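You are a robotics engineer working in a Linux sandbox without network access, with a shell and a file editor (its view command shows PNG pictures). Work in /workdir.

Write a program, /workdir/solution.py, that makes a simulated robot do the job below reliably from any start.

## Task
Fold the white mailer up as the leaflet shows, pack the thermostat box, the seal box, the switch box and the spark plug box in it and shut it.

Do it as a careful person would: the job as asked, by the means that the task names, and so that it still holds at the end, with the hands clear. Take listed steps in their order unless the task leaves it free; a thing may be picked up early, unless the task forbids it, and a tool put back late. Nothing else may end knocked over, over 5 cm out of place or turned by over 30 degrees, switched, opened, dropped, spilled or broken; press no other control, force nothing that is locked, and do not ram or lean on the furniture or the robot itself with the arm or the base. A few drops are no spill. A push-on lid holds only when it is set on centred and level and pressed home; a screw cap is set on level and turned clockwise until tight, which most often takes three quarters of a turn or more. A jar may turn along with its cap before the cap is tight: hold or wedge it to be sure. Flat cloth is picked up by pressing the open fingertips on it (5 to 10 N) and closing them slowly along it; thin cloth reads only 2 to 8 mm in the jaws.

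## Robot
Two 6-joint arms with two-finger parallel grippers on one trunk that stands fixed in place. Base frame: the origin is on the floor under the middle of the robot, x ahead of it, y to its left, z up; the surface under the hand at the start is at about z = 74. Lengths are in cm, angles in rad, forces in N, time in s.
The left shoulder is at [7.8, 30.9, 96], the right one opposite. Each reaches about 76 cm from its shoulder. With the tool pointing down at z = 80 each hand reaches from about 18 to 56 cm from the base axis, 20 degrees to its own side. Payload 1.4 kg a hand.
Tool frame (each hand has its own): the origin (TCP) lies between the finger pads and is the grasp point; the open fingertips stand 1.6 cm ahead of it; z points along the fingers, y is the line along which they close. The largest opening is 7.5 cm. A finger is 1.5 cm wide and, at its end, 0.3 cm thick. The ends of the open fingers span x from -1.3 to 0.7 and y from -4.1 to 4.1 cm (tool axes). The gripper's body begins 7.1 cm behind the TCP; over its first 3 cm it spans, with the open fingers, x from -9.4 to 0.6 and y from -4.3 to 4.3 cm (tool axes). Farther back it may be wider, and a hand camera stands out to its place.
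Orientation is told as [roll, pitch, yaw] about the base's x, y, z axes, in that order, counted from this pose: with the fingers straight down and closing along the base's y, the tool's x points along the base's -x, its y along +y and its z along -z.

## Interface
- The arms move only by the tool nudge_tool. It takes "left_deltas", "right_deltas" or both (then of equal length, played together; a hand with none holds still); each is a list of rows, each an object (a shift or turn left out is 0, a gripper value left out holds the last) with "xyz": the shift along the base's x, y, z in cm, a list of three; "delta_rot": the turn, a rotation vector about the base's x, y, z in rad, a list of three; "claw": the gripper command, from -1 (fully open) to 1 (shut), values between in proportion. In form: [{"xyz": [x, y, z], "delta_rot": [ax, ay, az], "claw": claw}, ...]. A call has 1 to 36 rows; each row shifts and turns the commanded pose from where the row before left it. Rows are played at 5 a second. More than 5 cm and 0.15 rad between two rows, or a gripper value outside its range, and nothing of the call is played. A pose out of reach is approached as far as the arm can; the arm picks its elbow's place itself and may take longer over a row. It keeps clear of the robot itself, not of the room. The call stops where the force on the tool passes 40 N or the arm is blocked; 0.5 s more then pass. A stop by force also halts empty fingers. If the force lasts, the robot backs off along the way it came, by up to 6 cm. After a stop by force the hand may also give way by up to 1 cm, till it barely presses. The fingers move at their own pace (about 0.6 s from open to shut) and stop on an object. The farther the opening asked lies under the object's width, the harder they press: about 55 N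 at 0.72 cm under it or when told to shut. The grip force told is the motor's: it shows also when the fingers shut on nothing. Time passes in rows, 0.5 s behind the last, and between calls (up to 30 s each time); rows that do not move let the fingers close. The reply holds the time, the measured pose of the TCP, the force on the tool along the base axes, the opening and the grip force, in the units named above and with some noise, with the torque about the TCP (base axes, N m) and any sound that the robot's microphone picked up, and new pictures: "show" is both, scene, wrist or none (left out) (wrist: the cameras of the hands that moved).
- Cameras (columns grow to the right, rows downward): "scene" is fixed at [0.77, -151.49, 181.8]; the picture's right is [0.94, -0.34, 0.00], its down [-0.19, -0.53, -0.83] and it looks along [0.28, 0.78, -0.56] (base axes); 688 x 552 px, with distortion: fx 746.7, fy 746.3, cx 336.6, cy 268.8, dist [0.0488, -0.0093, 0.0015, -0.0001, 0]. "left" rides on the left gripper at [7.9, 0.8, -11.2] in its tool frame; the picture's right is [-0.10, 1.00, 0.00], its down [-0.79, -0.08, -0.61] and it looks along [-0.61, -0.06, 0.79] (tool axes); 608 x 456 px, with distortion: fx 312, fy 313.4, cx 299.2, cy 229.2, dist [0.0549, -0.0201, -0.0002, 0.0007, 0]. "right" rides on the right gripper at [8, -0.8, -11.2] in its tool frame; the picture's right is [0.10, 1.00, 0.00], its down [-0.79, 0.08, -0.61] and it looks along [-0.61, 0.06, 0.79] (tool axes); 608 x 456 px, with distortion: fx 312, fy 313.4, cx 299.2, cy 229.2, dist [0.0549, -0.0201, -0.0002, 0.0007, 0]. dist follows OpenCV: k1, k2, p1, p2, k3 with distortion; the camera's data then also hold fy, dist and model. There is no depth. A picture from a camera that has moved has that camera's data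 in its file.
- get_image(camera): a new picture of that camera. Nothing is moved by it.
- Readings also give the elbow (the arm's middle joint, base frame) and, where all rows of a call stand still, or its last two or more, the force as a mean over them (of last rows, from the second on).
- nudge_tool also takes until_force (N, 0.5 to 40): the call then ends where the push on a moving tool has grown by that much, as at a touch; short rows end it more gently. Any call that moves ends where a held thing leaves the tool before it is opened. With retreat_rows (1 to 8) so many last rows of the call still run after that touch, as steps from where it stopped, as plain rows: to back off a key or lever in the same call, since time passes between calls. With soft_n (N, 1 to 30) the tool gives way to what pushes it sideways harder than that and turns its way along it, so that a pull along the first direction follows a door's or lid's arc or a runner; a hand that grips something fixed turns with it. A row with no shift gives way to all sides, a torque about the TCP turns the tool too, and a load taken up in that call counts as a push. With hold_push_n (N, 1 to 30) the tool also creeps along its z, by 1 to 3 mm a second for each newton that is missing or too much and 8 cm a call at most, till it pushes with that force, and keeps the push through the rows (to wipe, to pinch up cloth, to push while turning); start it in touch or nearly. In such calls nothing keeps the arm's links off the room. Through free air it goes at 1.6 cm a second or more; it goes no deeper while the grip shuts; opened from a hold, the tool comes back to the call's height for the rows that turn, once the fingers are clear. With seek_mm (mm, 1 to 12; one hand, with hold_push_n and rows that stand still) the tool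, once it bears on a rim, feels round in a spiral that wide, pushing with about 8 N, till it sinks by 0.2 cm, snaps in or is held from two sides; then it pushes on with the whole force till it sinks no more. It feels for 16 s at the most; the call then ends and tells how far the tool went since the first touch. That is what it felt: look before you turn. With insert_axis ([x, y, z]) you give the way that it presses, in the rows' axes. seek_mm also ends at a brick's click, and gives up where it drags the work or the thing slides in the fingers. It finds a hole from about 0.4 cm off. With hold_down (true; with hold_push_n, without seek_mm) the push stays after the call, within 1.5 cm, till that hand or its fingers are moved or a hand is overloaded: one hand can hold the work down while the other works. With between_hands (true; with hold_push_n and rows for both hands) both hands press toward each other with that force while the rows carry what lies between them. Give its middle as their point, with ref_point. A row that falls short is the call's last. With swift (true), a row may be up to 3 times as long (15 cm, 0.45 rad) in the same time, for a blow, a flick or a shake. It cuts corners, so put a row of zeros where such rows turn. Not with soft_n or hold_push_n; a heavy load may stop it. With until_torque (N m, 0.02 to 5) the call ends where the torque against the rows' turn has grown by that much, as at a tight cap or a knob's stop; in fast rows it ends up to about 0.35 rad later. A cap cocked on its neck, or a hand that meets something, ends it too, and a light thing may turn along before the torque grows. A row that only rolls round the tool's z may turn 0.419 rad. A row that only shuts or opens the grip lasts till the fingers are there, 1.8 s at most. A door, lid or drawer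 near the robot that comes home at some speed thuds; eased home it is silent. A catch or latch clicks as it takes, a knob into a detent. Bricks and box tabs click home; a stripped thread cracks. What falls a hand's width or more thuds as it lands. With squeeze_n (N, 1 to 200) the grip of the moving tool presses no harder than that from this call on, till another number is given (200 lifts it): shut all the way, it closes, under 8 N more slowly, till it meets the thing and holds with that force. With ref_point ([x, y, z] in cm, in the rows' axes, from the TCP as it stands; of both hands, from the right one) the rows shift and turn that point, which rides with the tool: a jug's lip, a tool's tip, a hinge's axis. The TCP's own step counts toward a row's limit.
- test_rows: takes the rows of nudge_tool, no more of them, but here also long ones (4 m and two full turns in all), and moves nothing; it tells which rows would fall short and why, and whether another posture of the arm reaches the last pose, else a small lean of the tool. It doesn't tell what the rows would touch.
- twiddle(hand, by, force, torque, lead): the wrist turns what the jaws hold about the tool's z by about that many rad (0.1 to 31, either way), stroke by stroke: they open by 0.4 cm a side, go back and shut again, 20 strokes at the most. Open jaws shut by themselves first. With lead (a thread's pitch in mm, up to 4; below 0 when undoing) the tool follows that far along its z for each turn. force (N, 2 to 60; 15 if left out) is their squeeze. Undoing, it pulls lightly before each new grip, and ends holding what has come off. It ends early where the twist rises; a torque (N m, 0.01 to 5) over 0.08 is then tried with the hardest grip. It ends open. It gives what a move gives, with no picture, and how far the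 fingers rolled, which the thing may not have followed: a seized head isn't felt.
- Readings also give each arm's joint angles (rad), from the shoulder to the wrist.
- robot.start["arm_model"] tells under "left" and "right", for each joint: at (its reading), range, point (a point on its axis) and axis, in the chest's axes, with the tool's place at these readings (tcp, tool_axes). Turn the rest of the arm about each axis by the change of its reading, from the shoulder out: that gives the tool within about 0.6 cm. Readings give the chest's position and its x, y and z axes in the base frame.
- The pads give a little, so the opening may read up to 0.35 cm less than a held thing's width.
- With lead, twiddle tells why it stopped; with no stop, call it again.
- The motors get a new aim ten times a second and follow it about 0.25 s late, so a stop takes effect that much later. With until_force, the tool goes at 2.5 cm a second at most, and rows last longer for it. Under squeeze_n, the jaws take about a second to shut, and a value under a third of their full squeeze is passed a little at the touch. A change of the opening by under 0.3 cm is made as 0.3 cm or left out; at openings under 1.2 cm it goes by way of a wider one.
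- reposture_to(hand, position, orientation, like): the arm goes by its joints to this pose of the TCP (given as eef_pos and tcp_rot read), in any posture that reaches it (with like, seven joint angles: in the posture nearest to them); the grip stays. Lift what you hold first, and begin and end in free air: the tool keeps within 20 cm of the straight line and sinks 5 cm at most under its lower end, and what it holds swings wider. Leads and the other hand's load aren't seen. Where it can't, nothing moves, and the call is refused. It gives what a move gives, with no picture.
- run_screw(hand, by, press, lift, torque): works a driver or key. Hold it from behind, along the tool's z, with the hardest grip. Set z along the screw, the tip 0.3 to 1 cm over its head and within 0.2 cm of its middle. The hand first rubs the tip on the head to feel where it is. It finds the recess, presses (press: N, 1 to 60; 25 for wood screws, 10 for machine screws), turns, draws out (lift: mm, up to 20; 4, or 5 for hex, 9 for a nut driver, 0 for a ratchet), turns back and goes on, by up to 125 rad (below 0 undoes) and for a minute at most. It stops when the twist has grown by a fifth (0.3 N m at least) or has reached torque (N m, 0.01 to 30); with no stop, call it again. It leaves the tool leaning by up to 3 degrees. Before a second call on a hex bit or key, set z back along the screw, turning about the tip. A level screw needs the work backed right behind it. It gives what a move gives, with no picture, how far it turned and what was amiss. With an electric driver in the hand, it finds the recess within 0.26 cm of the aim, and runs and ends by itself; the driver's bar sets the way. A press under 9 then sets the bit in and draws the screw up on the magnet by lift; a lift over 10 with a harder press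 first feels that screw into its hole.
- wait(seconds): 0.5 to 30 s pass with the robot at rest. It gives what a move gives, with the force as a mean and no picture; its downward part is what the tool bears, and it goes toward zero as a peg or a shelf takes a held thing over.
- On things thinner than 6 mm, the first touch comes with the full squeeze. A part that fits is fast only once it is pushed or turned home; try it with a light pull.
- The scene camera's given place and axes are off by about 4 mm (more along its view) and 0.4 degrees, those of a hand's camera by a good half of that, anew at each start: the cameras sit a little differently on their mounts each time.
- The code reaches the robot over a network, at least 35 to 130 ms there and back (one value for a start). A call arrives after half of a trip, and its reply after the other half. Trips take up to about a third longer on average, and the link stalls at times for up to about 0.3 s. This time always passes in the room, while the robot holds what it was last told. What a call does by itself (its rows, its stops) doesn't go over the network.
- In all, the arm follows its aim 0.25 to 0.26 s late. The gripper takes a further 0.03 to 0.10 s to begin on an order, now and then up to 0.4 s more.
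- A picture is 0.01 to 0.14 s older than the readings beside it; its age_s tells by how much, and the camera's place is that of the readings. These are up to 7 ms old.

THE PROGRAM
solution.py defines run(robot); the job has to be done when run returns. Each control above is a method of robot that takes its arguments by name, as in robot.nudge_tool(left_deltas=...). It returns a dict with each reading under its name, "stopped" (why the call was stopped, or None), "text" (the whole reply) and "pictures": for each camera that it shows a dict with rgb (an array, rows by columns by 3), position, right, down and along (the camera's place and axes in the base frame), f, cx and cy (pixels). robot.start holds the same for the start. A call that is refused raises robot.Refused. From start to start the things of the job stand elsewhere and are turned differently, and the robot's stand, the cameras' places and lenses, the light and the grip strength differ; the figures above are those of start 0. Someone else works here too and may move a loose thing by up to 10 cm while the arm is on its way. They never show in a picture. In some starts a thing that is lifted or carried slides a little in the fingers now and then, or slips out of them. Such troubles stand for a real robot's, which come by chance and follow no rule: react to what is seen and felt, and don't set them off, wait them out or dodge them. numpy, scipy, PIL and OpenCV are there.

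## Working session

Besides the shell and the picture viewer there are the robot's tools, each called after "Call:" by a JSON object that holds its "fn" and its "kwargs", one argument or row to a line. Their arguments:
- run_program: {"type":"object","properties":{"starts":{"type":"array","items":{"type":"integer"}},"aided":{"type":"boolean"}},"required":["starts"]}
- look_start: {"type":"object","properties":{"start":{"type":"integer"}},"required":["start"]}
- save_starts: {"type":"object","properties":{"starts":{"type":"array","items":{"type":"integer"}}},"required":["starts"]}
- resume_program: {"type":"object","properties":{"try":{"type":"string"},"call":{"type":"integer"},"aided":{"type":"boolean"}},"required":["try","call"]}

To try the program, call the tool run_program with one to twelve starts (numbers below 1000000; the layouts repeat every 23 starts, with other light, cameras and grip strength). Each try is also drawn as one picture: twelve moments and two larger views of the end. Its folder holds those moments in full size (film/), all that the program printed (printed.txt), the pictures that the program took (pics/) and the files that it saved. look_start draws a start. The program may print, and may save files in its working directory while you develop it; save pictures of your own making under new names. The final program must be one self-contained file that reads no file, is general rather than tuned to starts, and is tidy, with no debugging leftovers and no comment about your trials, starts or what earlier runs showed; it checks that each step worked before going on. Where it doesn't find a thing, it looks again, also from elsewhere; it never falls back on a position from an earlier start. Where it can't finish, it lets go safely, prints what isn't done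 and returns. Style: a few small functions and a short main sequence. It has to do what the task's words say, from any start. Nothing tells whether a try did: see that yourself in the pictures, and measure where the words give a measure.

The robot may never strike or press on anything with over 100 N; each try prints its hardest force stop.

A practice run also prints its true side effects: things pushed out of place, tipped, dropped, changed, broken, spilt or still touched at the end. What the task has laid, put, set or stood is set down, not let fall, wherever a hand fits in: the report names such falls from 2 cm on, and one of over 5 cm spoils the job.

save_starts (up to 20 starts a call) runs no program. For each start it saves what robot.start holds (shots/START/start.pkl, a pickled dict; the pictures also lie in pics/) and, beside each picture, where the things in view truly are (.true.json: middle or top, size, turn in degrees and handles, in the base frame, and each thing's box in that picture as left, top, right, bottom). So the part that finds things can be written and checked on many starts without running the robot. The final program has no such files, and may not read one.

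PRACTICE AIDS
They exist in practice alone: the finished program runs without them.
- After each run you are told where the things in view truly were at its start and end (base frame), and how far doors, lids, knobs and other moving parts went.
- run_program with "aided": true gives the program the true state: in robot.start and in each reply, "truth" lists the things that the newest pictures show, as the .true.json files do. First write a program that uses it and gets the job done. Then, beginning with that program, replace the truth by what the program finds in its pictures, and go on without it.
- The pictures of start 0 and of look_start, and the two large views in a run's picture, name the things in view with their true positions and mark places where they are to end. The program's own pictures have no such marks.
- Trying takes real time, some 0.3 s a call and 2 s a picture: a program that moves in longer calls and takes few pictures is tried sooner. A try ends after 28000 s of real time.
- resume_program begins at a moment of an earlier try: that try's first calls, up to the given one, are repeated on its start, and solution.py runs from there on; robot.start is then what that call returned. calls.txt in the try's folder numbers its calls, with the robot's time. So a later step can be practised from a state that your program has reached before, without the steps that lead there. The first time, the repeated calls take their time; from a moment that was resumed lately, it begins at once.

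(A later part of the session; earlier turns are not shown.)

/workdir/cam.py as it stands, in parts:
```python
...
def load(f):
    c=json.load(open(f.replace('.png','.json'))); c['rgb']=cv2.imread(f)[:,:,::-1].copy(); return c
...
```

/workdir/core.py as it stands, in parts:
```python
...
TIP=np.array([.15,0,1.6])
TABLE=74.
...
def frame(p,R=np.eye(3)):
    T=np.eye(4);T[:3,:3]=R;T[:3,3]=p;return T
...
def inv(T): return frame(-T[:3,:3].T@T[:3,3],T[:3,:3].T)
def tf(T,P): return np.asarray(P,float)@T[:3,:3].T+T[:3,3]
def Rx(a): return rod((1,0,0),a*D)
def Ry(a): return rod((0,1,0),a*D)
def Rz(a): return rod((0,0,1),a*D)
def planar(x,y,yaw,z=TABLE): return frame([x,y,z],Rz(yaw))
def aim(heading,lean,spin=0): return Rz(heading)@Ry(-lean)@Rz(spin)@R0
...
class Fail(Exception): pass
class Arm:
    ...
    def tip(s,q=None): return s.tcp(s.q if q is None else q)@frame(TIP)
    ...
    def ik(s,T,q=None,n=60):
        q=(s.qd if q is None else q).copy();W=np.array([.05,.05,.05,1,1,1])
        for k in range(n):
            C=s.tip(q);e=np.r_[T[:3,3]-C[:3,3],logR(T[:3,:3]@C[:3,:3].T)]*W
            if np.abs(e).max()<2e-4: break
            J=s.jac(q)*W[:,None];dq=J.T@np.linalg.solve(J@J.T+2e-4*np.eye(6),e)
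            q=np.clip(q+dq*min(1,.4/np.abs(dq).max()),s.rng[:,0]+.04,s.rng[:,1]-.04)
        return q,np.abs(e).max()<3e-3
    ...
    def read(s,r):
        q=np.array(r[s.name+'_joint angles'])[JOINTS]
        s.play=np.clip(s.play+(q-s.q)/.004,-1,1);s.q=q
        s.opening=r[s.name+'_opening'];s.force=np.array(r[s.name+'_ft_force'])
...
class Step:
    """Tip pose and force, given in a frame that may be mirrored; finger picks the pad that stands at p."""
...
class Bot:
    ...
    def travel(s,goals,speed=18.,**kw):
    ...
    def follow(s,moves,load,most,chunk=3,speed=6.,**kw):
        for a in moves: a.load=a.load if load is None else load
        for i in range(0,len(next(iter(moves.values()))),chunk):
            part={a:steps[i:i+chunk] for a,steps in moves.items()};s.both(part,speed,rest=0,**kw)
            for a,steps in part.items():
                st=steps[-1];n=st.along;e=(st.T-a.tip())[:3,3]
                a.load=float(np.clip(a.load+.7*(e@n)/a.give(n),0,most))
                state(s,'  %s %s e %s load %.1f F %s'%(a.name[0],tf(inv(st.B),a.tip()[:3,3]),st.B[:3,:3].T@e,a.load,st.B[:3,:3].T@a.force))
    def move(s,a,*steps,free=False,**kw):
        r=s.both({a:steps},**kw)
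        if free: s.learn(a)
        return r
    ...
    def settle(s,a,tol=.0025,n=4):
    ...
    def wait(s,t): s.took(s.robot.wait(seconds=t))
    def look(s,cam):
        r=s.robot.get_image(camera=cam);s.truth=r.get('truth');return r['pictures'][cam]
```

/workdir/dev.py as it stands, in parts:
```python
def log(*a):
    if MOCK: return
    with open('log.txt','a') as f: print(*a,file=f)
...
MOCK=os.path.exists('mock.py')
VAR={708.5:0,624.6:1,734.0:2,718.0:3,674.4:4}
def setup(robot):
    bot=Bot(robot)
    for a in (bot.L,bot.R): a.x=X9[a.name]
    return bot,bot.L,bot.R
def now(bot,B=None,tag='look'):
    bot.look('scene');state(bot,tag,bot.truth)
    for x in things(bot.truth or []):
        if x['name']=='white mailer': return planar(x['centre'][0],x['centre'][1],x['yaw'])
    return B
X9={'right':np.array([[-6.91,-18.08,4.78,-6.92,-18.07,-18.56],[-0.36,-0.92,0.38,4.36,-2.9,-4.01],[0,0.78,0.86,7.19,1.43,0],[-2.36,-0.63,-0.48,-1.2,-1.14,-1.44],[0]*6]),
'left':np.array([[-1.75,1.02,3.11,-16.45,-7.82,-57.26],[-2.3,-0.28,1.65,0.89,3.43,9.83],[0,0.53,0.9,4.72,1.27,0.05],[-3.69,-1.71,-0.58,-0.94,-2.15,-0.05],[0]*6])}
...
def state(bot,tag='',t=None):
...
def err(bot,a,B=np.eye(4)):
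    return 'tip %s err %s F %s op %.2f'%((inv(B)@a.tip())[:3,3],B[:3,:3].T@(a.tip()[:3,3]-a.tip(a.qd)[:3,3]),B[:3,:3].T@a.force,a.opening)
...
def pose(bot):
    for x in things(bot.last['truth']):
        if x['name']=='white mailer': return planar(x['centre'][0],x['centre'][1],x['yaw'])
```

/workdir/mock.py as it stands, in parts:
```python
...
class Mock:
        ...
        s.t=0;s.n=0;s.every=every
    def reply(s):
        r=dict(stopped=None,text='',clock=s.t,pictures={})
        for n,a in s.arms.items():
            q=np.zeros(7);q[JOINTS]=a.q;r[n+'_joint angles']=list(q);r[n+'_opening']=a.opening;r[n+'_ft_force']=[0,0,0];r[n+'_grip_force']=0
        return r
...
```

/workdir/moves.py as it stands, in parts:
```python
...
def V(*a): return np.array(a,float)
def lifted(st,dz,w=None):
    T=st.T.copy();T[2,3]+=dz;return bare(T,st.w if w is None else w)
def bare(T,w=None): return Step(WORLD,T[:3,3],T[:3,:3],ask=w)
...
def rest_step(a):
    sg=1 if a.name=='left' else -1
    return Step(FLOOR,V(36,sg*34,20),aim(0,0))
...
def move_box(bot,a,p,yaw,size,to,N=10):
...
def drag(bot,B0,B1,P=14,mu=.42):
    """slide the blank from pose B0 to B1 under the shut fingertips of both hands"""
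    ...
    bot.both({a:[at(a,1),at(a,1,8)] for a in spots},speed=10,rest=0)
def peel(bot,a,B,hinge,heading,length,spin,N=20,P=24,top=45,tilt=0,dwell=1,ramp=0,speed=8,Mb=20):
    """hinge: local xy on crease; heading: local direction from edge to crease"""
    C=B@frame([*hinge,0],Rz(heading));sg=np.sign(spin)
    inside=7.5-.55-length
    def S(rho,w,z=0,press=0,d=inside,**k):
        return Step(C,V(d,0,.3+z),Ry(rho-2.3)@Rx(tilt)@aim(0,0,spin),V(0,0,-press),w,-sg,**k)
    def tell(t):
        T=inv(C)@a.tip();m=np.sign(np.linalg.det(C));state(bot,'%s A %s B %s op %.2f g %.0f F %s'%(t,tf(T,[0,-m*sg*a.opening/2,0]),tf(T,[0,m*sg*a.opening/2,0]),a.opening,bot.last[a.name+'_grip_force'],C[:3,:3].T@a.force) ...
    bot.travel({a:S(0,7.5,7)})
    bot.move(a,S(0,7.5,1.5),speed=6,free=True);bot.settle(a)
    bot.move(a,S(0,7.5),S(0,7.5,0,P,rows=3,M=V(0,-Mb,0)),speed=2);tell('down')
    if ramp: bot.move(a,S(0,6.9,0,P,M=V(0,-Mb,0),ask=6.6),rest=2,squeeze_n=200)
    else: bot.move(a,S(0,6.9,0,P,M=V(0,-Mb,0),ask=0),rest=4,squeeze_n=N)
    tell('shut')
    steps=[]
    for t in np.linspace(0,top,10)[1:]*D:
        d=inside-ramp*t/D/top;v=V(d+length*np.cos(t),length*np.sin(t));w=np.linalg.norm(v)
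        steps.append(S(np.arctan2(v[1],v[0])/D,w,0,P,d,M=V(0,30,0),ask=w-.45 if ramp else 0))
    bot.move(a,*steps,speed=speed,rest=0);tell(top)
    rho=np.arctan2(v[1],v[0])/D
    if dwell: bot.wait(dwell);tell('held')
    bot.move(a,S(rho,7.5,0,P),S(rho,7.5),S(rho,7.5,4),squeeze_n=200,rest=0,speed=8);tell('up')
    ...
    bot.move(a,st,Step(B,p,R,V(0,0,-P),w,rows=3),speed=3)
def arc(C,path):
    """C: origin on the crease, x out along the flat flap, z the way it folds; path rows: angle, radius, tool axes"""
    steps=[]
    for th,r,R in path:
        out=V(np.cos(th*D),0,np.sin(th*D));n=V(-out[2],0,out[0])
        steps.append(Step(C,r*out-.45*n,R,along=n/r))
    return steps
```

Call:
{"fn": "run_program", "kwargs": {
  "starts": [9,32,78,101],
  "aided": true
}}

```text
start 9: the program ran to its end; ended at 37 s after 21 calls; force stops 0; side effects: parcel left roll is still touched; parcel left inner is still touched; picture: runs/026_start9/film.png
truly, at the start (base frame, cm): white mailer middle [39.4, -4.5, 74.1], turned -91.0 degrees; thermostat box middle [35.1, 28.5, 75.3], turned 165.0 degrees; white mailer inside top [39.8, -4.5, 74.3], turned -91.0 degrees; seal box middle [52.8, 32.2, 74.9], turned -61.0 degrees; switch box middle [40.7, -30.8, 75.3], turned 60.0 degrees; spark plug box middle [45.7, -41.7, 75.1], turned 151.0 degrees; white mailer right front ear middle [31.3, -15.0, 74.1], turned to -0.0 degrees (shut 90.0, open 0.0); white mailer front wall middle [31.4, -4.3, 74.1], turned to 0.0 degrees (shut 90.0, open 0.0); white mailer right outer wall middle [39.2, -16.2, 74.1], turned to -0.0 degrees (shut 90.0, open 0.0); white mailer right wall top middle [39.1, -19.4, 74.1], turned to -0.0 degrees (shut 90.0, open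 0.0); white mailer right inner wall middle [39.0, -22.6, 74.1], turned to -0.0 degrees (shut 90.0, open 0.0); white mailer right back ear middle [47.1, -15.4, 74.1], turned to 0.0 degrees (shut 90.0, open 0.0); white mailer back wall middle [47.5, -4.7, 74.1], turned to -0.0 degrees (shut 90.0, open 0.0); white mailer left front ear middle [31.8, 6.5, 74.1], turned to -0.0 degrees (shut 90.0, open 0.0); white mailer left outer wall middle [39.7, 7.3, 74.1], turned to -0.0 degrees (shut 90.0, open 0.0); white mailer left wall top middle [39.8, 10.5, 74.1], turned to -0.0 degrees (shut 90.0, open 0.0)
truly, at the end (base frame, cm): white mailer middle [39.7, -4.4, 74.2], turned -91.0 degrees; thermostat box middle [35.1, 28.5, 75.3], turned 165.0 degrees; white mailer inside top [40.1, -4.4, 74.3], turned -91.0 degrees; seal box middle [52.8, 32.2, 74.9], turned -61.0 degrees; switch box middle [40.7, -30.8, 75.3], turned 60.0 degrees; spark plug box middle [45.7, -41.7, 75.1], turned 151.0 degrees; white mailer left inner wall middle [40.1, 13.2, 75.9], turned to 36.3 degrees (shut 90.0, open 0.0); white mailer left wall top middle [40.0, 10.6, 74.2], turned to 1.8 degrees (shut 90.0, open 0.0); white mailer left outer wall middle [40.0, 7.4, 74.1], turned to -0.1 degrees (shut 90.0, open 0.0); white mailer left back ear middle [47.8, 6.2, 74.2], turned to 0.1 degrees (shut 90.0, open 0.0); white mailer left front ear middle [32.0, 6.6, 74.5], turned to 0.0 degrees (shut 90.0, open 0.0); white mailer left lid wing middle [55.9, 5.0, 74.2], turned to 0.0 degrees (shut 90.0, open 0.0); white mailer back wall middle [47.7, -4.6, 74.2], turned to 0.0 degrees (shut 90.0, open 0.0); white mailer front wall middle [31.7, -4.2, 74.5], turned to 7.1 degrees (shut 90.0, open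 0.0); white mailer lid middle [55.6, -4.8, 74.2], turned to -0.0 degrees (shut 90.0, open 0.0); white mailer right inner wall middle [39.2, -22.5, 74.2], turned to -0.0 degrees (shut 90.0, open 0.0)
truly, parts that move: white mailer right front ear turns from 90 (shut) to 0 (open) degrees: -0 at the start, -0 to -0 on the way, 0 at the end; white mailer front wall turns from 90 (shut) to 0 (open) degrees: 0 at the start, 0 to 28.4 on the way, 7.1 at the end; white mailer right outer wall turns from 90 (shut) to 0 (open) degrees: -0 at the start, -0 to 0.2 on the way, 0.2 at the end; white mailer right wall top turns from 90 (shut) to 0 (open) degrees: -0 at the start, -0 to -0 on the way, -0 at the end; white mailer right inner wall turns from 90 (shut) to 0 (open) degrees: -0 at the start, -0 to -0 on the way, -0 at the end; white mailer right back ear turns from 90 (shut) to 0 (open) degrees: 0 at the start, 0 to 0 on the way, 0 at the end; white mailer back wall turns from 90 (shut) to 0 (open) degrees: -0 at the start, -0 to -0 on the way, 0 at the end; white mailer left front ear turns from 90 (shut) to 0 (open) degrees: -0 at the start, -0 to -0 on the way, 0 at the end
FAIL left out of reach [42.8  12.62 80.2 ] [0.58 1.15 0.79 1.5  2.03 0.67]

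start 32: the program ran to its end; ended at 13 s after 8 calls; force stops 1, the hardest at 40 N; side effects: parcel is still touched; picture: runs/026_start32/film.png
truly, at the start (base frame, cm): white mailer middle [39.4, -4.5, 74.1], turned -91.0 degrees; thermostat box middle [35.1, 28.5, 75.3], turned 165.0 degrees; white mailer inside top [39.8, -4.5, 74.3], turned -91.0 degrees; seal box middle [52.8, 32.2, 74.9], turned -61.0 degrees; switch box middle [40.7, -30.8, 75.3], turned 60.0 degrees; spark plug box middle [45.7, -41.7, 75.1], turned 151.0 degrees; white mailer left front ear middle [31.8, 6.5, 74.1], turned to -0.0 degrees (shut 90.0, open 0.0); white mailer left inner wall middle [39.9, 13.7, 74.1], turned to -0.0 degrees (shut 90.0, open 0.0); white mailer left wall top middle [39.8, 10.5, 74.1], turned to -0.0 degrees (shut 90.0, open 0.0); white mailer right front ear middle [31.3, -15.0, 74.1], turned to -0.0 degrees (shut 90.0, open 0.0); white mailer left outer wall middle [39.7, 7.3, 74.1], turned to -0.0 degrees (shut 90.0, open 0.0); white mailer right outer wall middle [39.2, -16.2, 74.1], turned to -0.0 degrees (shut 90.0, open 0.0); white mailer right wall top middle [39.1, -19.4, 74.1], turned to -0.0 degrees (shut 90.0, open 0.0); white mailer front wall middle [31.4, -4.3, 74.1], turned to 0.0 degrees (shut 90.0, open 0.0); white mailer right inner wall middle [39.0, -22.6, 74.1], turned to -0.0 degrees (shut 90.0, open 0.0); white mailer left back ear middle [47.6, 6.1, 74.1], turned to 0.0 degrees (shut 90.0, open 0.0)
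truly, at the end (base frame, cm): white mailer middle [39.5, -4.5, 74.2], turned -92.0 degrees; thermostat box middle [35.1, 28.5, 75.3], turned 165.0 degrees; white mailer inside top [39.9, -4.6, 74.3], turned -92.0 degrees; seal box middle [52.8, 32.2, 74.9], turned -61.0 degrees; switch box middle [40.7, -30.8, 75.3], turned 60.0 degrees; spark plug box middle [45.7, -41.7, 75.1], turned 151.0 degrees; white mailer left front ear middle [31.9, 6.4, 74.2], turned to 0.0 degrees (shut 90.0, open 0.0); white mailer front wall middle [31.5, -4.3, 74.2], turned to 0.3 degrees (shut 90.0, open 0.0); white mailer left outer wall middle [39.8, 7.2, 74.2], turned to 0.5 degrees (shut 90.0, open 0.0); white mailer left wall top middle [39.9, 10.4, 74.2], turned to -0.0 degrees (shut 90.0, open 0.0); white mailer left inner wall middle [40.0, 13.6, 74.2], turned to -0.0 degrees (shut 90.0, open 0.0); white mailer right front ear middle [31.3, -15.1, 74.2], turned to 0.6 degrees (shut 90.0, open 0.0); white mailer left back ear middle [47.7, 6.0, 74.2], turned to 0.0 degrees (shut 90.0, open 0.0); white mailer back wall middle [47.5, -4.8, 74.2], turned to -0.0 degrees (shut 90.0, open 0.0); white mailer right outer wall middle [39.1, -16.3, 74.2], turned to 0.4 degrees (shut 90.0, open 0.0); white mailer right wall top middle [39.1, -19.5, 74.2], turned to 0.0 degrees (shut 90.0, open 0.0)
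truly, parts that move: white mailer left front ear turns from 90 (shut) to 0 (open) degrees: -0 at the start, -0 to -0 on the way, 0 at the end; white mailer left inner wall turns from 90 (shut) to 0 (open) degrees: -0 at the start, -0 to -0 on the way, -0 at the end; white mailer left wall top turns from 90 (shut) to 0 (open) degrees: -0 at the start, -0 to -0 on the way, -0 at the end; white mailer right front ear turns from 90 (shut) to 0 (open) degrees: -0 at the start, -0 to 0.6 on the way, 0.6 at the end; white mailer left outer wall turns from 90 (shut) to 0 (open) degrees: -0 at the start, -0 to 0.5 on the way, 0.5 at the end; white mailer right outer wall turns from 90 (shut) to 0 (open) degrees: -0 at the start, -0 to 0.4 on the way, 0.4 at the end; white mailer right wall top turns from 90 (shut) to 0 (open) degrees: -0 at the start, -0 to -0 on the way, 0 at the end; white mailer front wall turns from 90 (shut) to 0 (open) degrees: 0 at the start, 0 to 0.3 on the way, 0.3 at the end
FAIL short

start 78: the program ran to its end; ended at 43 s after 24 calls; force stops 0; side effects: parcel left roll is still touched; parcel left inner is still touched; picture: runs/026_start78/film.png
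truly, at the start (base frame, cm): white mailer middle [39.4, -4.5, 74.1], turned -91.0 degrees; thermostat box middle [35.1, 28.5, 75.3], turned 165.0 degrees; white mailer inside top [39.8, -4.5, 74.3], turned -91.0 degrees; seal box middle [52.8, 32.2, 74.9], turned -61.0 degrees; switch box middle [40.7, -30.8, 75.3], turned 60.0 degrees; spark plug box middle [45.7, -41.7, 75.1], turned 151.0 degrees; white mailer left front ear middle [31.8, 6.5, 74.1], turned to -0.0 degrees (shut 90.0, open 0.0); white mailer left outer wall middle [39.7, 7.3, 74.1], turned to -0.0 degrees (shut 90.0, open 0.0); white mailer left wall top middle [39.8, 10.5, 74.1], turned to -0.0 degrees (shut 90.0, open 0.0); white mailer left inner wall middle [39.9, 13.7, 74.1], turned to -0.0 degrees (shut 90.0, open 0.0); white mailer front wall middle [31.4, -4.3, 74.1], turned to 0.0 degrees (shut 90.0, open 0.0); white mailer right front ear middle [31.3, -15.0, 74.1], turned to -0.0 degrees (shut 90.0, open 0.0); white mailer left back ear middle [47.6, 6.1, 74.1], turned to 0.0 degrees (shut 90.0, open 0.0); white mailer right outer wall middle [39.2, -16.2, 74.1], turned to -0.0 degrees (shut 90.0, open 0.0); white mailer right wall top middle [39.1, -19.4, 74.1], turned to -0.0 degrees (shut 90.0, open 0.0); white mailer right inner wall middle [39.0, -22.6, 74.1], turned to -0.0 degrees (shut 90.0, open 0.0)
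truly, at the end (base frame, cm): white mailer middle [39.5, -4.7, 74.2], turned -92.0 degrees; thermostat box middle [35.1, 28.5, 75.3], turned 165.0 degrees; white mailer inside top [39.9, -4.7, 74.3], turned -92.0 degrees; seal box middle [52.8, 32.2, 74.9], turned -61.0 degrees; switch box middle [40.7, -30.8, 75.3], turned 60.0 degrees; spark plug box middle [45.7, -41.7, 75.1], turned 151.0 degrees; white mailer left inner wall middle [40.0, 12.9, 75.8], turned to 36.3 degrees (shut 90.0, open 0.0); white mailer left wall top middle [40.0, 10.3, 74.1], turned to 0.0 degrees (shut 90.0, open 0.0); white mailer left outer wall middle [39.9, 7.1, 74.2], turned to -0.1 degrees (shut 90.0, open 0.0); white mailer left back ear middle [47.7, 5.8, 74.2], turned to 0.1 degrees (shut 90.0, open 0.0); white mailer left front ear middle [31.9, 6.3, 74.5], turned to 0.0 degrees (shut 90.0, open 0.0); white mailer left lid wing middle [55.8, 4.7, 74.2], turned to 0.0 degrees (shut 90.0, open 0.0); white mailer back wall middle [47.6, -4.9, 74.2], turned to 0.0 degrees (shut 90.0, open 0.0); white mailer front wall middle [31.5, -4.4, 74.5], turned to 6.3 degrees (shut 90.0, open 0.0); white mailer lid middle [55.5, -5.1, 74.2], turned to 0.0 degrees (shut 90.0, open 0.0); white mailer right inner wall middle [39.0, -22.8, 74.2], turned to 0.0 degrees (shut 90.0, open 0.0)
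truly, parts that move: white mailer left front ear turns from 90 (shut) to 0 (open) degrees: -0 at the start, -0 to -0 on the way, 0 at the end; white mailer left outer wall turns from 90 (shut) to 0 (open) degrees: -0 at the start, -0.1 to 0.1 on the way, -0.1 at the end; white mailer left wall top turns from 90 (shut) to 0 (open) degrees: -0 at the start, -0 to 11.5 on the way, 0 at the end; white mailer left inner wall turns from 90 (shut) to 0 (open) degrees: -0 at the start, -0 to 36.3 on the way, 36.3 at the end; white mailer front wall turns from 90 (shut) to 0 (open) degrees: 0 at the start, 0 to 6.3 on the way, 6.3 at the end; white mailer right front ear turns from 90 (shut) to 0 (open) degrees: -0 at the start, -0 to -0 on the way, 0 at the end; white mailer left back ear turns from 90 (shut) to 0 (open) degrees: 0 at the start, 0 to 0.1 on the way, 0.1 at the end; white mailer right outer wall turns from 90 (shut) to 0 (open) degrees: -0 at the start, -0 to 0.1 on the way, 0.1 at the end
FAIL left out of reach [42.7  12.52 80.2 ] [0.59 1.15 0.79 1.5  2.03 0.67]

start 101: the program ran to its end; ended at 64 s after 37 calls; force stops 0; side effects: none; picture: runs/026_start101/film.png
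truly, at the start (base frame, cm): white mailer middle [39.4, -4.5, 74.1], turned -91.0 degrees; thermostat box middle [35.1, 28.5, 75.3], turned 165.0 degrees; white mailer inside top [39.8, -4.5, 74.3], turned -91.0 degrees; seal box middle [52.8, 32.2, 74.9], turned -61.0 degrees; switch box middle [40.7, -30.8, 75.3], turned 60.0 degrees; spark plug box middle [45.7, -41.7, 75.1], turned 151.0 degrees; white mailer right wall top middle [39.1, -19.4, 74.1], turned to -0.0 degrees (shut 90.0, open 0.0); white mailer right inner wall middle [39.0, -22.6, 74.1], turned to -0.0 degrees (shut 90.0, open 0.0); white mailer right outer wall middle [39.2, -16.2, 74.1], turned to -0.0 degrees (shut 90.0, open 0.0); white mailer left front ear middle [31.8, 6.5, 74.1], turned to -0.0 degrees (shut 90.0, open 0.0); white mailer right front ear middle [31.3, -15.0, 74.1], turned to -0.0 degrees (shut 90.0, open 0.0); white mailer left wall top middle [39.8, 10.5, 74.1], turned to -0.0 degrees (shut 90.0, open 0.0); white mailer left inner wall middle [39.9, 13.7, 74.1], turned to -0.0 degrees (shut 90.0, open 0.0); white mailer left outer wall middle [39.7, 7.3, 74.1], turned to -0.0 degrees (shut 90.0, open 0.0); white mailer right back ear middle [47.1, -15.4, 74.1], turned to 0.0 degrees (shut 90.0, open 0.0); white mailer front wall middle [31.4, -4.3, 74.1], turned to 0.0 degrees (shut 90.0, open 0.0)
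truly, at the end (base frame, cm): white mailer middle [39.4, -4.8, 74.2], turned -91.0 degrees; thermostat box middle [35.1, 28.5, 75.3], turned 165.0 degrees; white mailer inside top [39.8, -4.8, 74.3], turned -91.0 degrees; seal box middle [52.8, 32.2, 74.9], turned -61.0 degrees; switch box middle [40.7, -30.8, 75.3], turned 60.0 degrees; spark plug box middle [45.7, -41.7, 75.1], turned 151.0 degrees; white mailer right inner wall middle [39.1, -22.9, 74.6], turned to 8.2 degrees (shut 90.0, open 0.0); white mailer right wall top middle [39.1, -19.7, 74.2], turned to 0.4 degrees (shut 90.0, open 0.0); white mailer right outer wall middle [39.2, -16.5, 74.2], turned to -0.0 degrees (shut 90.0, open 0.0); white mailer right front ear middle [31.4, -15.3, 74.6], turned to 0.0 degrees (shut 90.0, open 0.0); nail brush middle [55.9, -45.0, 75.7], turned -85.0 degrees; white mailer left inner wall middle [39.8, 13.3, 74.6], turned to 10.2 degrees (shut 90.0, open 0.0); white mailer right back ear middle [47.1, -15.6, 74.2], turned to 0.0 degrees (shut 90.0, open 0.0); white mailer left wall top middle [39.7, 10.2, 74.2], turned to -1.0 degrees (shut 90.0, open 0.0); white mailer right lid wing middle [55.2, -14.9, 74.2], turned to 0.0 degrees (shut 90.0, open 0.0); white mailer left outer wall middle [39.7, 7.0, 74.2], turned to 0.1 degrees (shut 90.0, open 0.0)
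truly, parts that move: white mailer right wall top turns from 90 (shut) to 0 (open) degrees: -0 at the start, -0 to 14 on the way, 0.4 at the end; white mailer right inner wall turns from 90 (shut) to 0 (open) degrees: -0 at the start, -0 to 26.8 on the way, 8.2 at the end; white mailer right outer wall turns from 90 (shut) to 0 (open) degrees: -0 at the start, -0.1 to -0 on the way, -0 at the end; white mailer left front ear turns from 90 (shut) to 0 (open) degrees: -0 at the start, -0 to -0 on the way, 0 at the end; white mailer right front ear turns from 90 (shut) to 0 (open) degrees: -0 at the start, -0 to -0 on the way, 0 at the end; white mailer left wall top turns from 90 (shut) to 0 (open) degrees: -0 at the start, -1 to 4.8 on the way, -1 at the end; white mailer left inner wall turns from 90 (shut) to 0 (open) degrees: -0 at the start, -0 to 34.8 on the way, 10.2 at the end; white mailer left outer wall turns from 90 (shut) to 0 (open) degrees: -0 at the start, -0.1 to 0.1 on the way, 0.1 at the end
```

```bash
cd /workdir && ./lg 4 | sed 's/t=[0-9]* \[.*yaw -9[0-9.]*//' | grep -vE "^(up|held)"
```

```text
== runs/026_start101
{'N': 12, 'P': 24} {'N': 9, 'P': 20}
look  
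down A [0.71 -0.01 -0.16] B [-6.77 0.02 -0.32] op 7.49 g 0 F [0.01 -0.3 25.4]  
shut A [0.49 -0.14 -0.21] B [-6.21 -0.08 -0.37] op 6.71 g 13 F [-1.92 0.87 24.4]  
29 A [0.62 -0.21 -0.14] B [-5.34 -0.14 2.34] op 6.45 g 8 F [-3.14 2.45 23.7]  F=29
look  F=10
down A [0.39 -0.29 -0.34] B [-7.05 -0.28 -0.56] op 7.44 g 0 F [2.28 1.04 20.7]  F=10
shut A [0.13 -0.23 -0.37] B [-6.59 -0.27 -0.58] op 6.73 g 10 F [-0.29 -0.51 20.6]  F=10
36 A [-0.42 -0.21 -0.21] B [-5.24 -0.2 2.77] op 5.67 g 11 F [-0.97 -1.52 17.]  F=10 Li=32 Lt=5
look  Li=10 Lt=-1
down A [0.57 -0.18 0.23] B [-6.91 -0.19 -0.03] op 7.49 g 0 F [-1.85 -2.57 24.]  F=10
shut A [0.49 -0.18 0.21] B [-6.4 -0.22 -0.04] op 6.89 g 19 F [-2.45 -2.56 23.2]  F=10
36 A [0.72 -0.15 0.29] B [-4.98 -0.18 3.58] op 6.58 g 5 F [-0.75 -3.09 21.4]  F=10 Ri=26 Rt=14
look  Li=10 Lt=-1 Ri=8
== runs/026_start32
{'ramp': 1.0, 'P': 28} {'ramp': 1.0, 'P': 18}
look  
down A [0.6 0.37 -0.54] B [-6.87 0.37 -0.64] op 7.48 g 0 F [1.49 0.63 28.7]  
shut A [0.4 0.26 -0.6] B [-6.42 0.28 -0.68] op 6.82 g 13 F [-2.53 1.66 28.6]  
 >> stopped in row 3 (left hand): the force on the tool passed its limit at 40 N (the readings are from after the stop); the commanded pose is now the measured one ['stops so far: 1, the hardest at 40 N', 'stopped in row 3 (left hand): the force on the tool passed its limit at 40 N (the readings are from after the stop); the commanded pose is now the measured one']
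== runs/026_start78
{'N': 24, 'P': 32} {'N': 18, 'P': 28}
look  
down A [0.45 0.46 -0.71] B [-7. 0.5 -0.77] op 7.45 g 0 F [-2.05 2.66 32.8]  
shut A [0.27 0.37 -0.72] B [-6.51 0.42 -0.75] op 6.78 g 25 F [-1.92 1.07 30.9]  
29 A [-0.25 -0.22 -0.28] B [-1.89 -0.18 0.36] op 1.76 g 0 F [2.89 0.45 27.6]  F=6
look  F=6
down A [0.27 -0.59 -0.69] B [-7.21 -0.59 -0.87] op 7.48 g 0 F [-0.66 -1.02 29.3]  F=6
shut A [0.24 -0.46 -0.55] B [-6.54 -0.47 -0.72] op 6.78 g 14 F [-1.03 0.76 28.9]  F=6
36 A [0.17 -0.24 -0.4] B [-5.02 -0.22 2.76] op 6.08 g 7 F [-1.6 -2.76 26.2]  F=6 Li=27 Lt=12
== runs/026_start9
{'N': 18, 'P': 30} {'N': 12, 'P': 24}
look  
down A [0.5 0.43 -0.68] B [-6.99 0.44 -0.77] op 7.49 g 0 F [0.22 -1. 30.4]  
shut A [0.31 0.28 -0.68] B [-6.42 0.31 -0.76] op 6.73 g 14 F [-2.72 0.85 28.2]  
29 A [0.73 -0.11 -0.17] B [-5.22 -0.07 2.28] op 6.44 g 10 F [-2.33 1.96 29.7]  F=28
look  F=7
down A [0.31 -0.27 -0.41] B [-7.18 -0.27 -0.62] op 7.49 g 0 F [-0.62 0.48 23.9]  F=7
shut A [0.11 -0.26 -0.45] B [-6.59 -0.29 -0.64] op 6.70 g 11 F [-1.73 -2.06 23.8]  F=7
36 A [-0.31 -0.2 -0.28] B [-5.1 -0.18 2.68] op 5.63 g 12 F [-0.08 -0.5 21.6]  F=7 Li=35 Lt=3
```

```bash
cd /workdir && cat >> dev.py <<'E'
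RESUME=None
class Counted:
    def __init__(s,robot,n=0): s.r=robot;s.n=n;s.Refused=robot.Refused;s.start=robot.start
    def __getattr__(s,k):
        def f(*a,**kw): s.n+=1;return getattr(s.r,k)(*a,**kw)
        return f
def checkpoint(bot,name,**extra):
    if MOCK: return
    keep=lambda a:{k:v for k,v in a.__dict__.items() if k!='robot'}
    st={k:v for k,v in bot.robot.start.items() if k not in('pictures','truth','text')}
    pickle.dump(dict(L=keep(bot.L),R=keep(bot.R),n=bot.robot.n,start=st,extra=extra,name=name),open('ck_%s.pkl'%name,'wb'));log('CHECKPOINT',name,bot.robot.n)
def setup(robot):
    robot=Counted(robot)
    if RESUME:
        import base64
        ck=pickle.loads(base64.b64decode(RESUME));first=robot.start;robot.start=ck['start'];robot.n=ck['n']
        bot=Bot(robot);bot.L.__dict__.update(ck['L']);bot.R.__dict__.update(ck['R']);bot.at=ck['name'];bot.extra=ck['extra']
        if MOCK: robot.r.restore(bot)
        return bot,bot.L,bot.R
    bot=Bot(robot);bot.at=None;bot.extra={}
    for a in (bot.L,bot.R): a.x=X9[a.name]
    return bot,bot.L,bot.R
def stages(robot,*fs,stop=None):
    bot,L,R=setup(robot);S=bot.extra;go=bot.at is None
    if go: S['v']=VAR.get(robot.start['pictures']['scene']['f'],0)
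    try:
        for f in fs:
            if go: log('#',f.__name__);f(bot,L,R,S);checkpoint(bot,f.__name__,**S)
            go=go or f.__name__==bot.at
    except (Fail,robot.Refused) as e: print('FAIL',e);log('FAIL',e)
E
python3 - <<'E'
d=open('/workdir/dev.py').read()
a=d.index('def setup(robot):\n    bot=Bot(robot)');b=d.index('def now(')
open('/workdir/dev.py','w').write(d[:a]+d[b:])
m=open('/workdir/mock.py').read()
m=m.replace("    def reply(s):","""    def restore(s,bot):
        for a in (bot.L,bot.R):
            b=s.arms[a.name];b.__dict__.update({k:v.copy() for k,v in a.__dict__.items() if k in('at','pt','ax','home','q','cmd')});b.qc=b.ik(a.cmd@frame(TIP),a.q)[0];b.opening=a.opening
    def reply(s):""")
open('/workdir/mock.py','w').write(m)
E
cat > mk <<'E'
#!/bin/bash
# usage: [CK=runs/x/ck_name.pkl] ./mk files
cat core.py dev.py "$@" > solution.py
if [ -n "$CK" ]; then echo "RESUME='$(base64 -w0 $CK)'" >> solution.py; python3 -c "import pickle;print('call',pickle.load(open('$CK','rb'))['n'])"; fi
python3 -m py_compile solution.py && python3 mock.py ${MS:-9} | grep -E "MOCK|FAIL|time"
E
python3 - <<'E'
m=open('/workdir/moves.py').read()
a=m.index('def peel(');b=m.index('def arc(')
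m=m[:a]+'''def peel(bot,a,B,hinge,heading,length,spin,N=12,P=21,top=45,tilt=0,dwell=2):
    """hinge: local xy on crease; heading: local direction from edge to crease"""
    C=B@frame([*hinge,0],Rz(heading));sg=np.sign(spin)
    inside=7.5-.55-length
    def S(rho,w,z=0,press=0,**k):
        return Step(C,V(inside,0,.3+z),Ry(rho-2.3)@Rx(tilt)@aim(0,0,spin),V(0,0,-press),w,-sg,**k)
    def tell(t):
        T=inv(C)@a.tip();m=np.sign(np.linalg.det(C));state(bot,'%s A %s B %s op %.2f g %.0f'%(t,tf(T,[0,-m*sg*a.opening/2,0]),tf(T,[0,m*sg*a.opening/2,0]),a.opening,bot.last[a.name+'_grip_force']))
    bot.travel({a:S(0,7.5,7)})
    for attempt in range(3):
        bot.move(a,S(0,7.5,2.5),S(0,7.5,1.5),speed=6,free=True);bot.settle(a)
        bot.move(a,S(0,7.5),S(0,7.5,0,P,rows=3,M=V(0,-20,0)),speed=2)
        bot.move(a,S(0,6.9,0,P,M=V(0,-20,0),ask=0),rest=4,squeeze_n=N);tell('shut')
        steps=[]
        for t in np.linspace(0,top,10)[1:]*D:
            v=V(inside+length*np.cos(t),length*np.sin(t));w=np.linalg.norm(v);rho=np.arctan2(v[1],v[0])/D
            steps.append(S(rho,w,0,P,M=V(0,30,0),ask=length-1.2))
        bot.move(a,*steps,speed=8,rest=0);tell(top)
        held=a.opening>length-.8
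        if held: bot.wait(dwell)
        bot.move(a,S(rho,7.5,0,P),S(rho,7.5),S(rho,7.5,3),squeeze_n=200,rest=0,speed=8)
        if held or MOCK: return
    raise Fail('peel')
def hold(bot,a,B,p,R,F,w=0,via=8):
    st=Step(B,p,R,w=w)
    bot.travel({a:lifted(st,via)})
    bot.move(a,lifted(st,1),speed=8,rest=0)
    bot.move(a,st,Step(B,p,R,F,w,rows=3),speed=3)
def let_go(bot,a,z=10):
    T=a.tip(a.qd);U=T.copy();U[2,3]=TABLE+z
    bot.move(a,bare(T),bare(U),speed=12,rest=0)
'''+m[b:]
open('/workdir/moves.py','w').write(m)
E
cat > e13.py <<'E'
def place(bot,L,R,S):
    B=planar(39.4,-4.5,-91)
    bot.look('scene')
    move_box(bot,L,(35.1,28.5),165,5.2,(33,45))
    move_box(bot,R,(40.7,-30.8),60,3.2,(33,-44))
    for i in range(3):
        y=np.arctan2(B[1,0],B[0,0])/D
        if abs(y)<8: break
        M=planar(38,0,min(10,y+55))
        drag(bot,B,M);B=now(bot,planar(38,0,min(0,y+45)))
    bot.travel({a:rest_step(a) for a in (L,R)})
    S['B']=now(bot,B)
def front(bot,L,R,S):
    B=S['B']
    peel(bot,L,B,(-2.5,-5.15),90,5.7,-90)
    hold(bot,L,B,V(-2.5,2.5,.3),aim(-90,42,90),V(0,-4,-21))
    B=pose(bot) if 'truth' in bot.last else B
    C=B@frame([-2.5,-5.15,.15],Rz(-90))
    tool=lambda lean:aim(180,lean,-90)
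    bot.travel({R:Step(C,V(9,0,7),tool(60),w=0)})
    bot.move(R,Step(C,V(7.5,0,1),tool(60)),Step(C,V(7,0,.35),tool(60)),speed=8,free=True)
    bot.move(R,Step(C,V(4.6,0,.35),tool(60)));state(bot,'under '+err(bot,R,C))
    bot.follow({R:arc(C,[(t,4.6,tool(np.interp(t,(60,150),(60,42)))) for t in np.r_[np.linspace(25,150,12),150,150,150]])},25,90)
    bot.wait(4);state(bot,'held')
    bot.move(R,*[Step(C,V(5*np.cos(t*D),0,5*np.sin(t*D)),tool(50)) for t in (130,110,90,65)],speed=8,rest=0);state(bot,'back')
    let_go(bot,R,12);let_go(bot,L,12)
    bot.travel({a:rest_step(a) for a in (L,R)})
    S['B']=now(bot,B)
def back(bot,L,R,S):
    B=S['B']
    peel(bot,L,B,(-2.5,20.91),-90,5.19,90)
    hold(bot,R,B,V(0,-1,.3),aim(90,28,-90),V(0,3,-22),via=9)
    B=pose(bot) if 'truth' in bot.last else B
    C=B@frame([0,5.15,.15],Rz(90))
    tool=lambda lean:aim(180,lean,90)
    bot.travel({L:Step(C,V(24,0,7),tool(58),w=0)})
    bot.move(L,Step(C,V(22.5,0,1),tool(58)),Step(C,V(22,0,.35),tool(58)),speed=8,free=True)
    bot.move(L,Step(C,V(19.8,0,.35),tool(58)));state(bot,'under '+err(bot,L,C))
    path=[(8,19.3),(18,18.3),(28,17),(40,15),(52,13),(64,11),(76,9),(88,7.5),(98,6),(108,5),(118,4.6),(128,4.6),(136,4.6),(143,4.6),(150,4.6),(150,4.6),(150,4.6),(150,4.6)]
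    bot.follow({L:arc(C,[(t,r,tool(np.interp(t,(90,150),(58,50)))) for t,r in path])},35,110,speed=8)
    bot.wait(4);state(bot,'held');bot.look('scene')
    bot.move(L,*[Step(C,V(5*np.cos(t*D),0,5*np.sin(t*D)),tool(58)) for t in (130,110,90,65)],Step(C,V(14,0,5),tool(58)),speed=8,rest=0);state(bot,'back')
    let_go(bot,L,14);let_go(bot,R,12)
    bot.travel({a:rest_step(a) for a in (L,R)})
    S['B']=now(bot,B)
def run(robot): stages(robot,place,front,back)
E
./mk moves.py e13.py
```

```text
   MOCK ['f:219', 'peel:320', 'front:352', 'stages:242', 'run:383'] {'left table': (np.float64(0.3), 'f2+1')}
   MOCK ['f:219', 'peel:320', 'back:368', 'stages:242', 'run:383'] {'left table': (np.float64(-0.1), 'f2-1')}
time 148.19999999999996 calls 72
```

Call:
{"fn": "run_program", "kwargs": {
  "starts": [9,32],
  "aided": true
}}

```text
start 9: the program ran to its end; ended at 194 s after 105 calls; force stops 0; side effects: none; picture: runs/027_start9/film.png
truly, at the start (base frame, cm): white mailer middle [39.4, -4.5, 74.1], turned -91.0 degrees; thermostat box middle [35.1, 28.5, 75.3], turned 165.0 degrees; white mailer inside top [39.8, -4.5, 74.3], turned -91.0 degrees; seal box middle [52.8, 32.2, 74.9], turned -61.0 degrees; switch box middle [40.7, -30.8, 75.3], turned 60.0 degrees; spark plug box middle [45.7, -41.7, 75.1], turned 151.0 degrees; white mailer right front ear middle [31.3, -15.0, 74.1], turned to -0.0 degrees (shut 90.0, open 0.0); white mailer front wall middle [31.4, -4.3, 74.1], turned to 0.0 degrees (shut 90.0, open 0.0); white mailer right outer wall middle [39.2, -16.2, 74.1], turned to -0.0 degrees (shut 90.0, open 0.0); white mailer right wall top middle [39.1, -19.4, 74.1], turned to -0.0 degrees (shut 90.0, open 0.0);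 white mailer right inner wall middle [39.0, -22.6, 74.1], turned to -0.0 degrees (shut 90.0, open 0.0); white mailer right back ear middle [47.1, -15.4, 74.1], turned to 0.0 degrees (shut 90.0, open 0.0); white mailer back wall middle [47.5, -4.7, 74.1], turned to -0.0 degrees (shut 90.0, open 0.0); white mailer left front ear middle [31.8, 6.5, 74.1], turned to -0.0 degrees (shut 90.0, open 0.0); white mailer left outer wall middle [39.7, 7.3, 74.1], turned to -0.0 degrees (shut 90.0, open 0.0); white mailer left wall top middle [39.8, 10.5, 74.1], turned to -0.0 degrees (shut 90.0, open 0.0)
truly, at the end (base frame, cm): white mailer middle [38.1, 1.9, 74.1], turned 0.0 degrees; thermostat box middle [33.0, 45.1, 75.3], turned 165.0 degrees; white mailer inside top [38.1, 2.3, 74.3], turned 0.0 degrees; seal box middle [52.8, 32.2, 74.9], turned -61.0 degrees; switch box middle [32.9, -43.9, 75.3], turned 61.0 degrees; spark plug box middle [45.7, -41.7, 75.1], turned 151.0 degrees; white mailer tuck flap middle [38.1, 12.4, 91.6], turned to 12.5 degrees (shut 90.0, open 0.0); white mailer lid middle [38.1, 10.2, 84.4], turned to -6.5 degrees (shut 90.0, open 0.0); white mailer left lid wing middle [28.3, 10.2, 84.5], turned to 0.2 degrees (shut 90.0, open 0.0); white mailer right lid wing middle [47.9, 10.3, 84.5], turned to -1.4 degrees (shut 90.0, open 0.0); nail brush middle [55.9, -45.0, 75.7], turned -85.0 degrees; white mailer back wall middle [38.1, 7.8, 77.0], turned to 75.8 degrees (shut 90.0, open 0.0); white mailer left back ear middle [27.4, 7.7, 76.8], turned to -1.2 degrees (shut 90.0, open 0.0); white mailer front wall middle [38.2, -4.2, 76.8], turned to 69.8 degrees (shut 90.0, open 0.0); white mailer right back ear middle [48.9, 7.8, 76.8], turned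 to -1.2 degrees (shut 90.0, open 0.0); white mailer left front ear middle [27.5, -4.5, 76.7], turned to -5.5 degrees (shut 90.0, open 0.0)
truly, parts that move: white mailer right front ear turns from 90 (shut) to 0 (open) degrees: -0 at the start, -18.1 to 0.1 on the way, -5.5 at the end; white mailer front wall turns from 90 (shut) to 0 (open) degrees: 0 at the start, 0 to 143 on the way, 69.8 at the end; white mailer right outer wall turns from 90 (shut) to 0 (open) degrees: -0 at the start, -0 to 0.1 on the way, 0 at the end; white mailer right wall top turns from 90 (shut) to 0 (open) degrees: -0 at the start, -0 to 0.1 on the way, 0.1 at the end; white mailer right inner wall turns from 90 (shut) to 0 (open) degrees: -0 at the start, -0 to -0 on the way, -0 at the end; white mailer right back ear turns from 90 (shut) to 0 (open) degrees: 0 at the start, -3.3 to 0.1 on the way, -1.2 at the end; white mailer back wall turns from 90 (shut) to 0 (open) degrees: -0 at the start, -0.1 to 136.2 on the way, 75.8 at the end; white mailer left front ear turns from 90 (shut) to 0 (open) degrees: -0 at the start, -18.1 to 0.1 on the way, -5.5 at the end

start 32: the program ran to its end; ended at 146 s after 79 calls; force stops 0; side effects: parcel is still touched; parcel front is still touched; picture: runs/027_start32/film.png
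truly, at the start (base frame, cm): white mailer middle [39.4, -4.5, 74.1], turned -91.0 degrees; thermostat box middle [35.1, 28.5, 75.3], turned 165.0 degrees; white mailer inside top [39.8, -4.5, 74.3], turned -91.0 degrees; seal box middle [52.8, 32.2, 74.9], turned -61.0 degrees; switch box middle [40.7, -30.8, 75.3], turned 60.0 degrees; spark plug box middle [45.7, -41.7, 75.1], turned 151.0 degrees; white mailer left front ear middle [31.8, 6.5, 74.1], turned to -0.0 degrees (shut 90.0, open 0.0); white mailer left inner wall middle [39.9, 13.7, 74.1], turned to -0.0 degrees (shut 90.0, open 0.0); white mailer left wall top middle [39.8, 10.5, 74.1], turned to -0.0 degrees (shut 90.0, open 0.0); white mailer right front ear middle [31.3, -15.0, 74.1], turned to -0.0 degrees (shut 90.0, open 0.0); white mailer left outer wall middle [39.7, 7.3, 74.1], turned to -0.0 degrees (shut 90.0, open 0.0); white mailer right outer wall middle [39.2, -16.2, 74.1], turned to -0.0 degrees (shut 90.0, open 0.0); white mailer right wall top middle [39.1, -19.4, 74.1], turned to -0.0 degrees (shut 90.0, open 0.0); white mailer front wall middle [31.4, -4.3, 74.1], turned to 0.0 degrees (shut 90.0, open 0.0); white mailer right inner wall middle [39.0, -22.6, 74.1], turned to -0.0 degrees (shut 90.0, open 0.0); white mailer left back ear middle [47.6, 6.1, 74.1], turned to 0.0 degrees (shut 90.0, open 0.0)
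truly, at the end (base frame, cm): white mailer middle [39.0, 2.3, 74.1], turned -8.0 degrees; thermostat box middle [33.0, 44.6, 75.3], turned 165.0 degrees; white mailer inside top [39.1, 2.6, 74.3], turned -8.0 degrees; seal box middle [52.8, 32.2, 74.9], turned -61.0 degrees; switch box middle [32.8, -44.0, 75.3], turned 60.0 degrees; spark plug box middle [45.7, -41.7, 75.1], turned 151.0 degrees; white mailer front wall middle [38.2, -3.6, 76.9], turned to 73.8 degrees (shut 90.0, open 0.0); white mailer tuck flap middle [42.3, 25.4, 74.9], turned to 16.3 degrees (shut 90.0, open 0.0); white mailer lid middle [41.2, 18.0, 74.2], turned to 0.0 degrees (shut 90.0, open 0.0); white mailer back wall middle [40.1, 10.2, 74.2], turned to 0.0 degrees (shut 90.0, open 0.0); white mailer right front ear middle [48.8, -5.3, 76.7], turned to -5.3 degrees (shut 90.0, open 0.0); white mailer right outer wall middle [50.6, 0.6, 74.2], turned to 0.0 degrees (shut 90.0, open 0.0); white mailer left lid wing middle [31.5, 19.4, 74.2], turned to 0.2 degrees (shut 90.0, open 0.0); white mailer left front ear middle [27.5, -2.3, 76.7], turned to -5.3 degrees (shut 90.0, open 0.0); white mailer left outer wall middle [27.4, 3.9, 74.2], turned to 0.0 degrees (shut 90.0, open 0.0); white mailer right back ear middle [50.7, 8.6, 74.2], turned to 0.1 degrees (shut 90.0, open 0.0)
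truly, parts that move: white mailer left front ear turns from 90 (shut) to 0 (open) degrees: -0 at the start, -18.2 to -0 on the way, -5.3 at the end; white mailer left inner wall turns from 90 (shut) to 0 (open) degrees: -0 at the start, -0 to -0 on the way, -0 at the end; white mailer left wall top turns from 90 (shut) to 0 (open) degrees: -0 at the start, -0 to 0.1 on the way, 0.1 at the end; white mailer right front ear turns from 90 (shut) to 0 (open) degrees: -0 at the start, -18.2 to -0 on the way, -5.3 at the end; white mailer left outer wall turns from 90 (shut) to 0 (open) degrees: -0 at the start, -0 to -0 on the way, 0 at the end; white mailer right outer wall turns from 90 (shut) to 0 (open) degrees: -0 at the start, -0 to 0.3 on the way, 0 at the end; white mailer right wall top turns from 90 (shut) to 0 (open) degrees: -0 at the start, -0 to 0.1 on the way, 0.1 at the end; white mailer front wall turns from 90 (shut) to 0 (open) degrees: 0 at the start, 0 to 143 on the way, 73.8 at the end
FAIL left out of reach [43.06 31.17 81.15]
```

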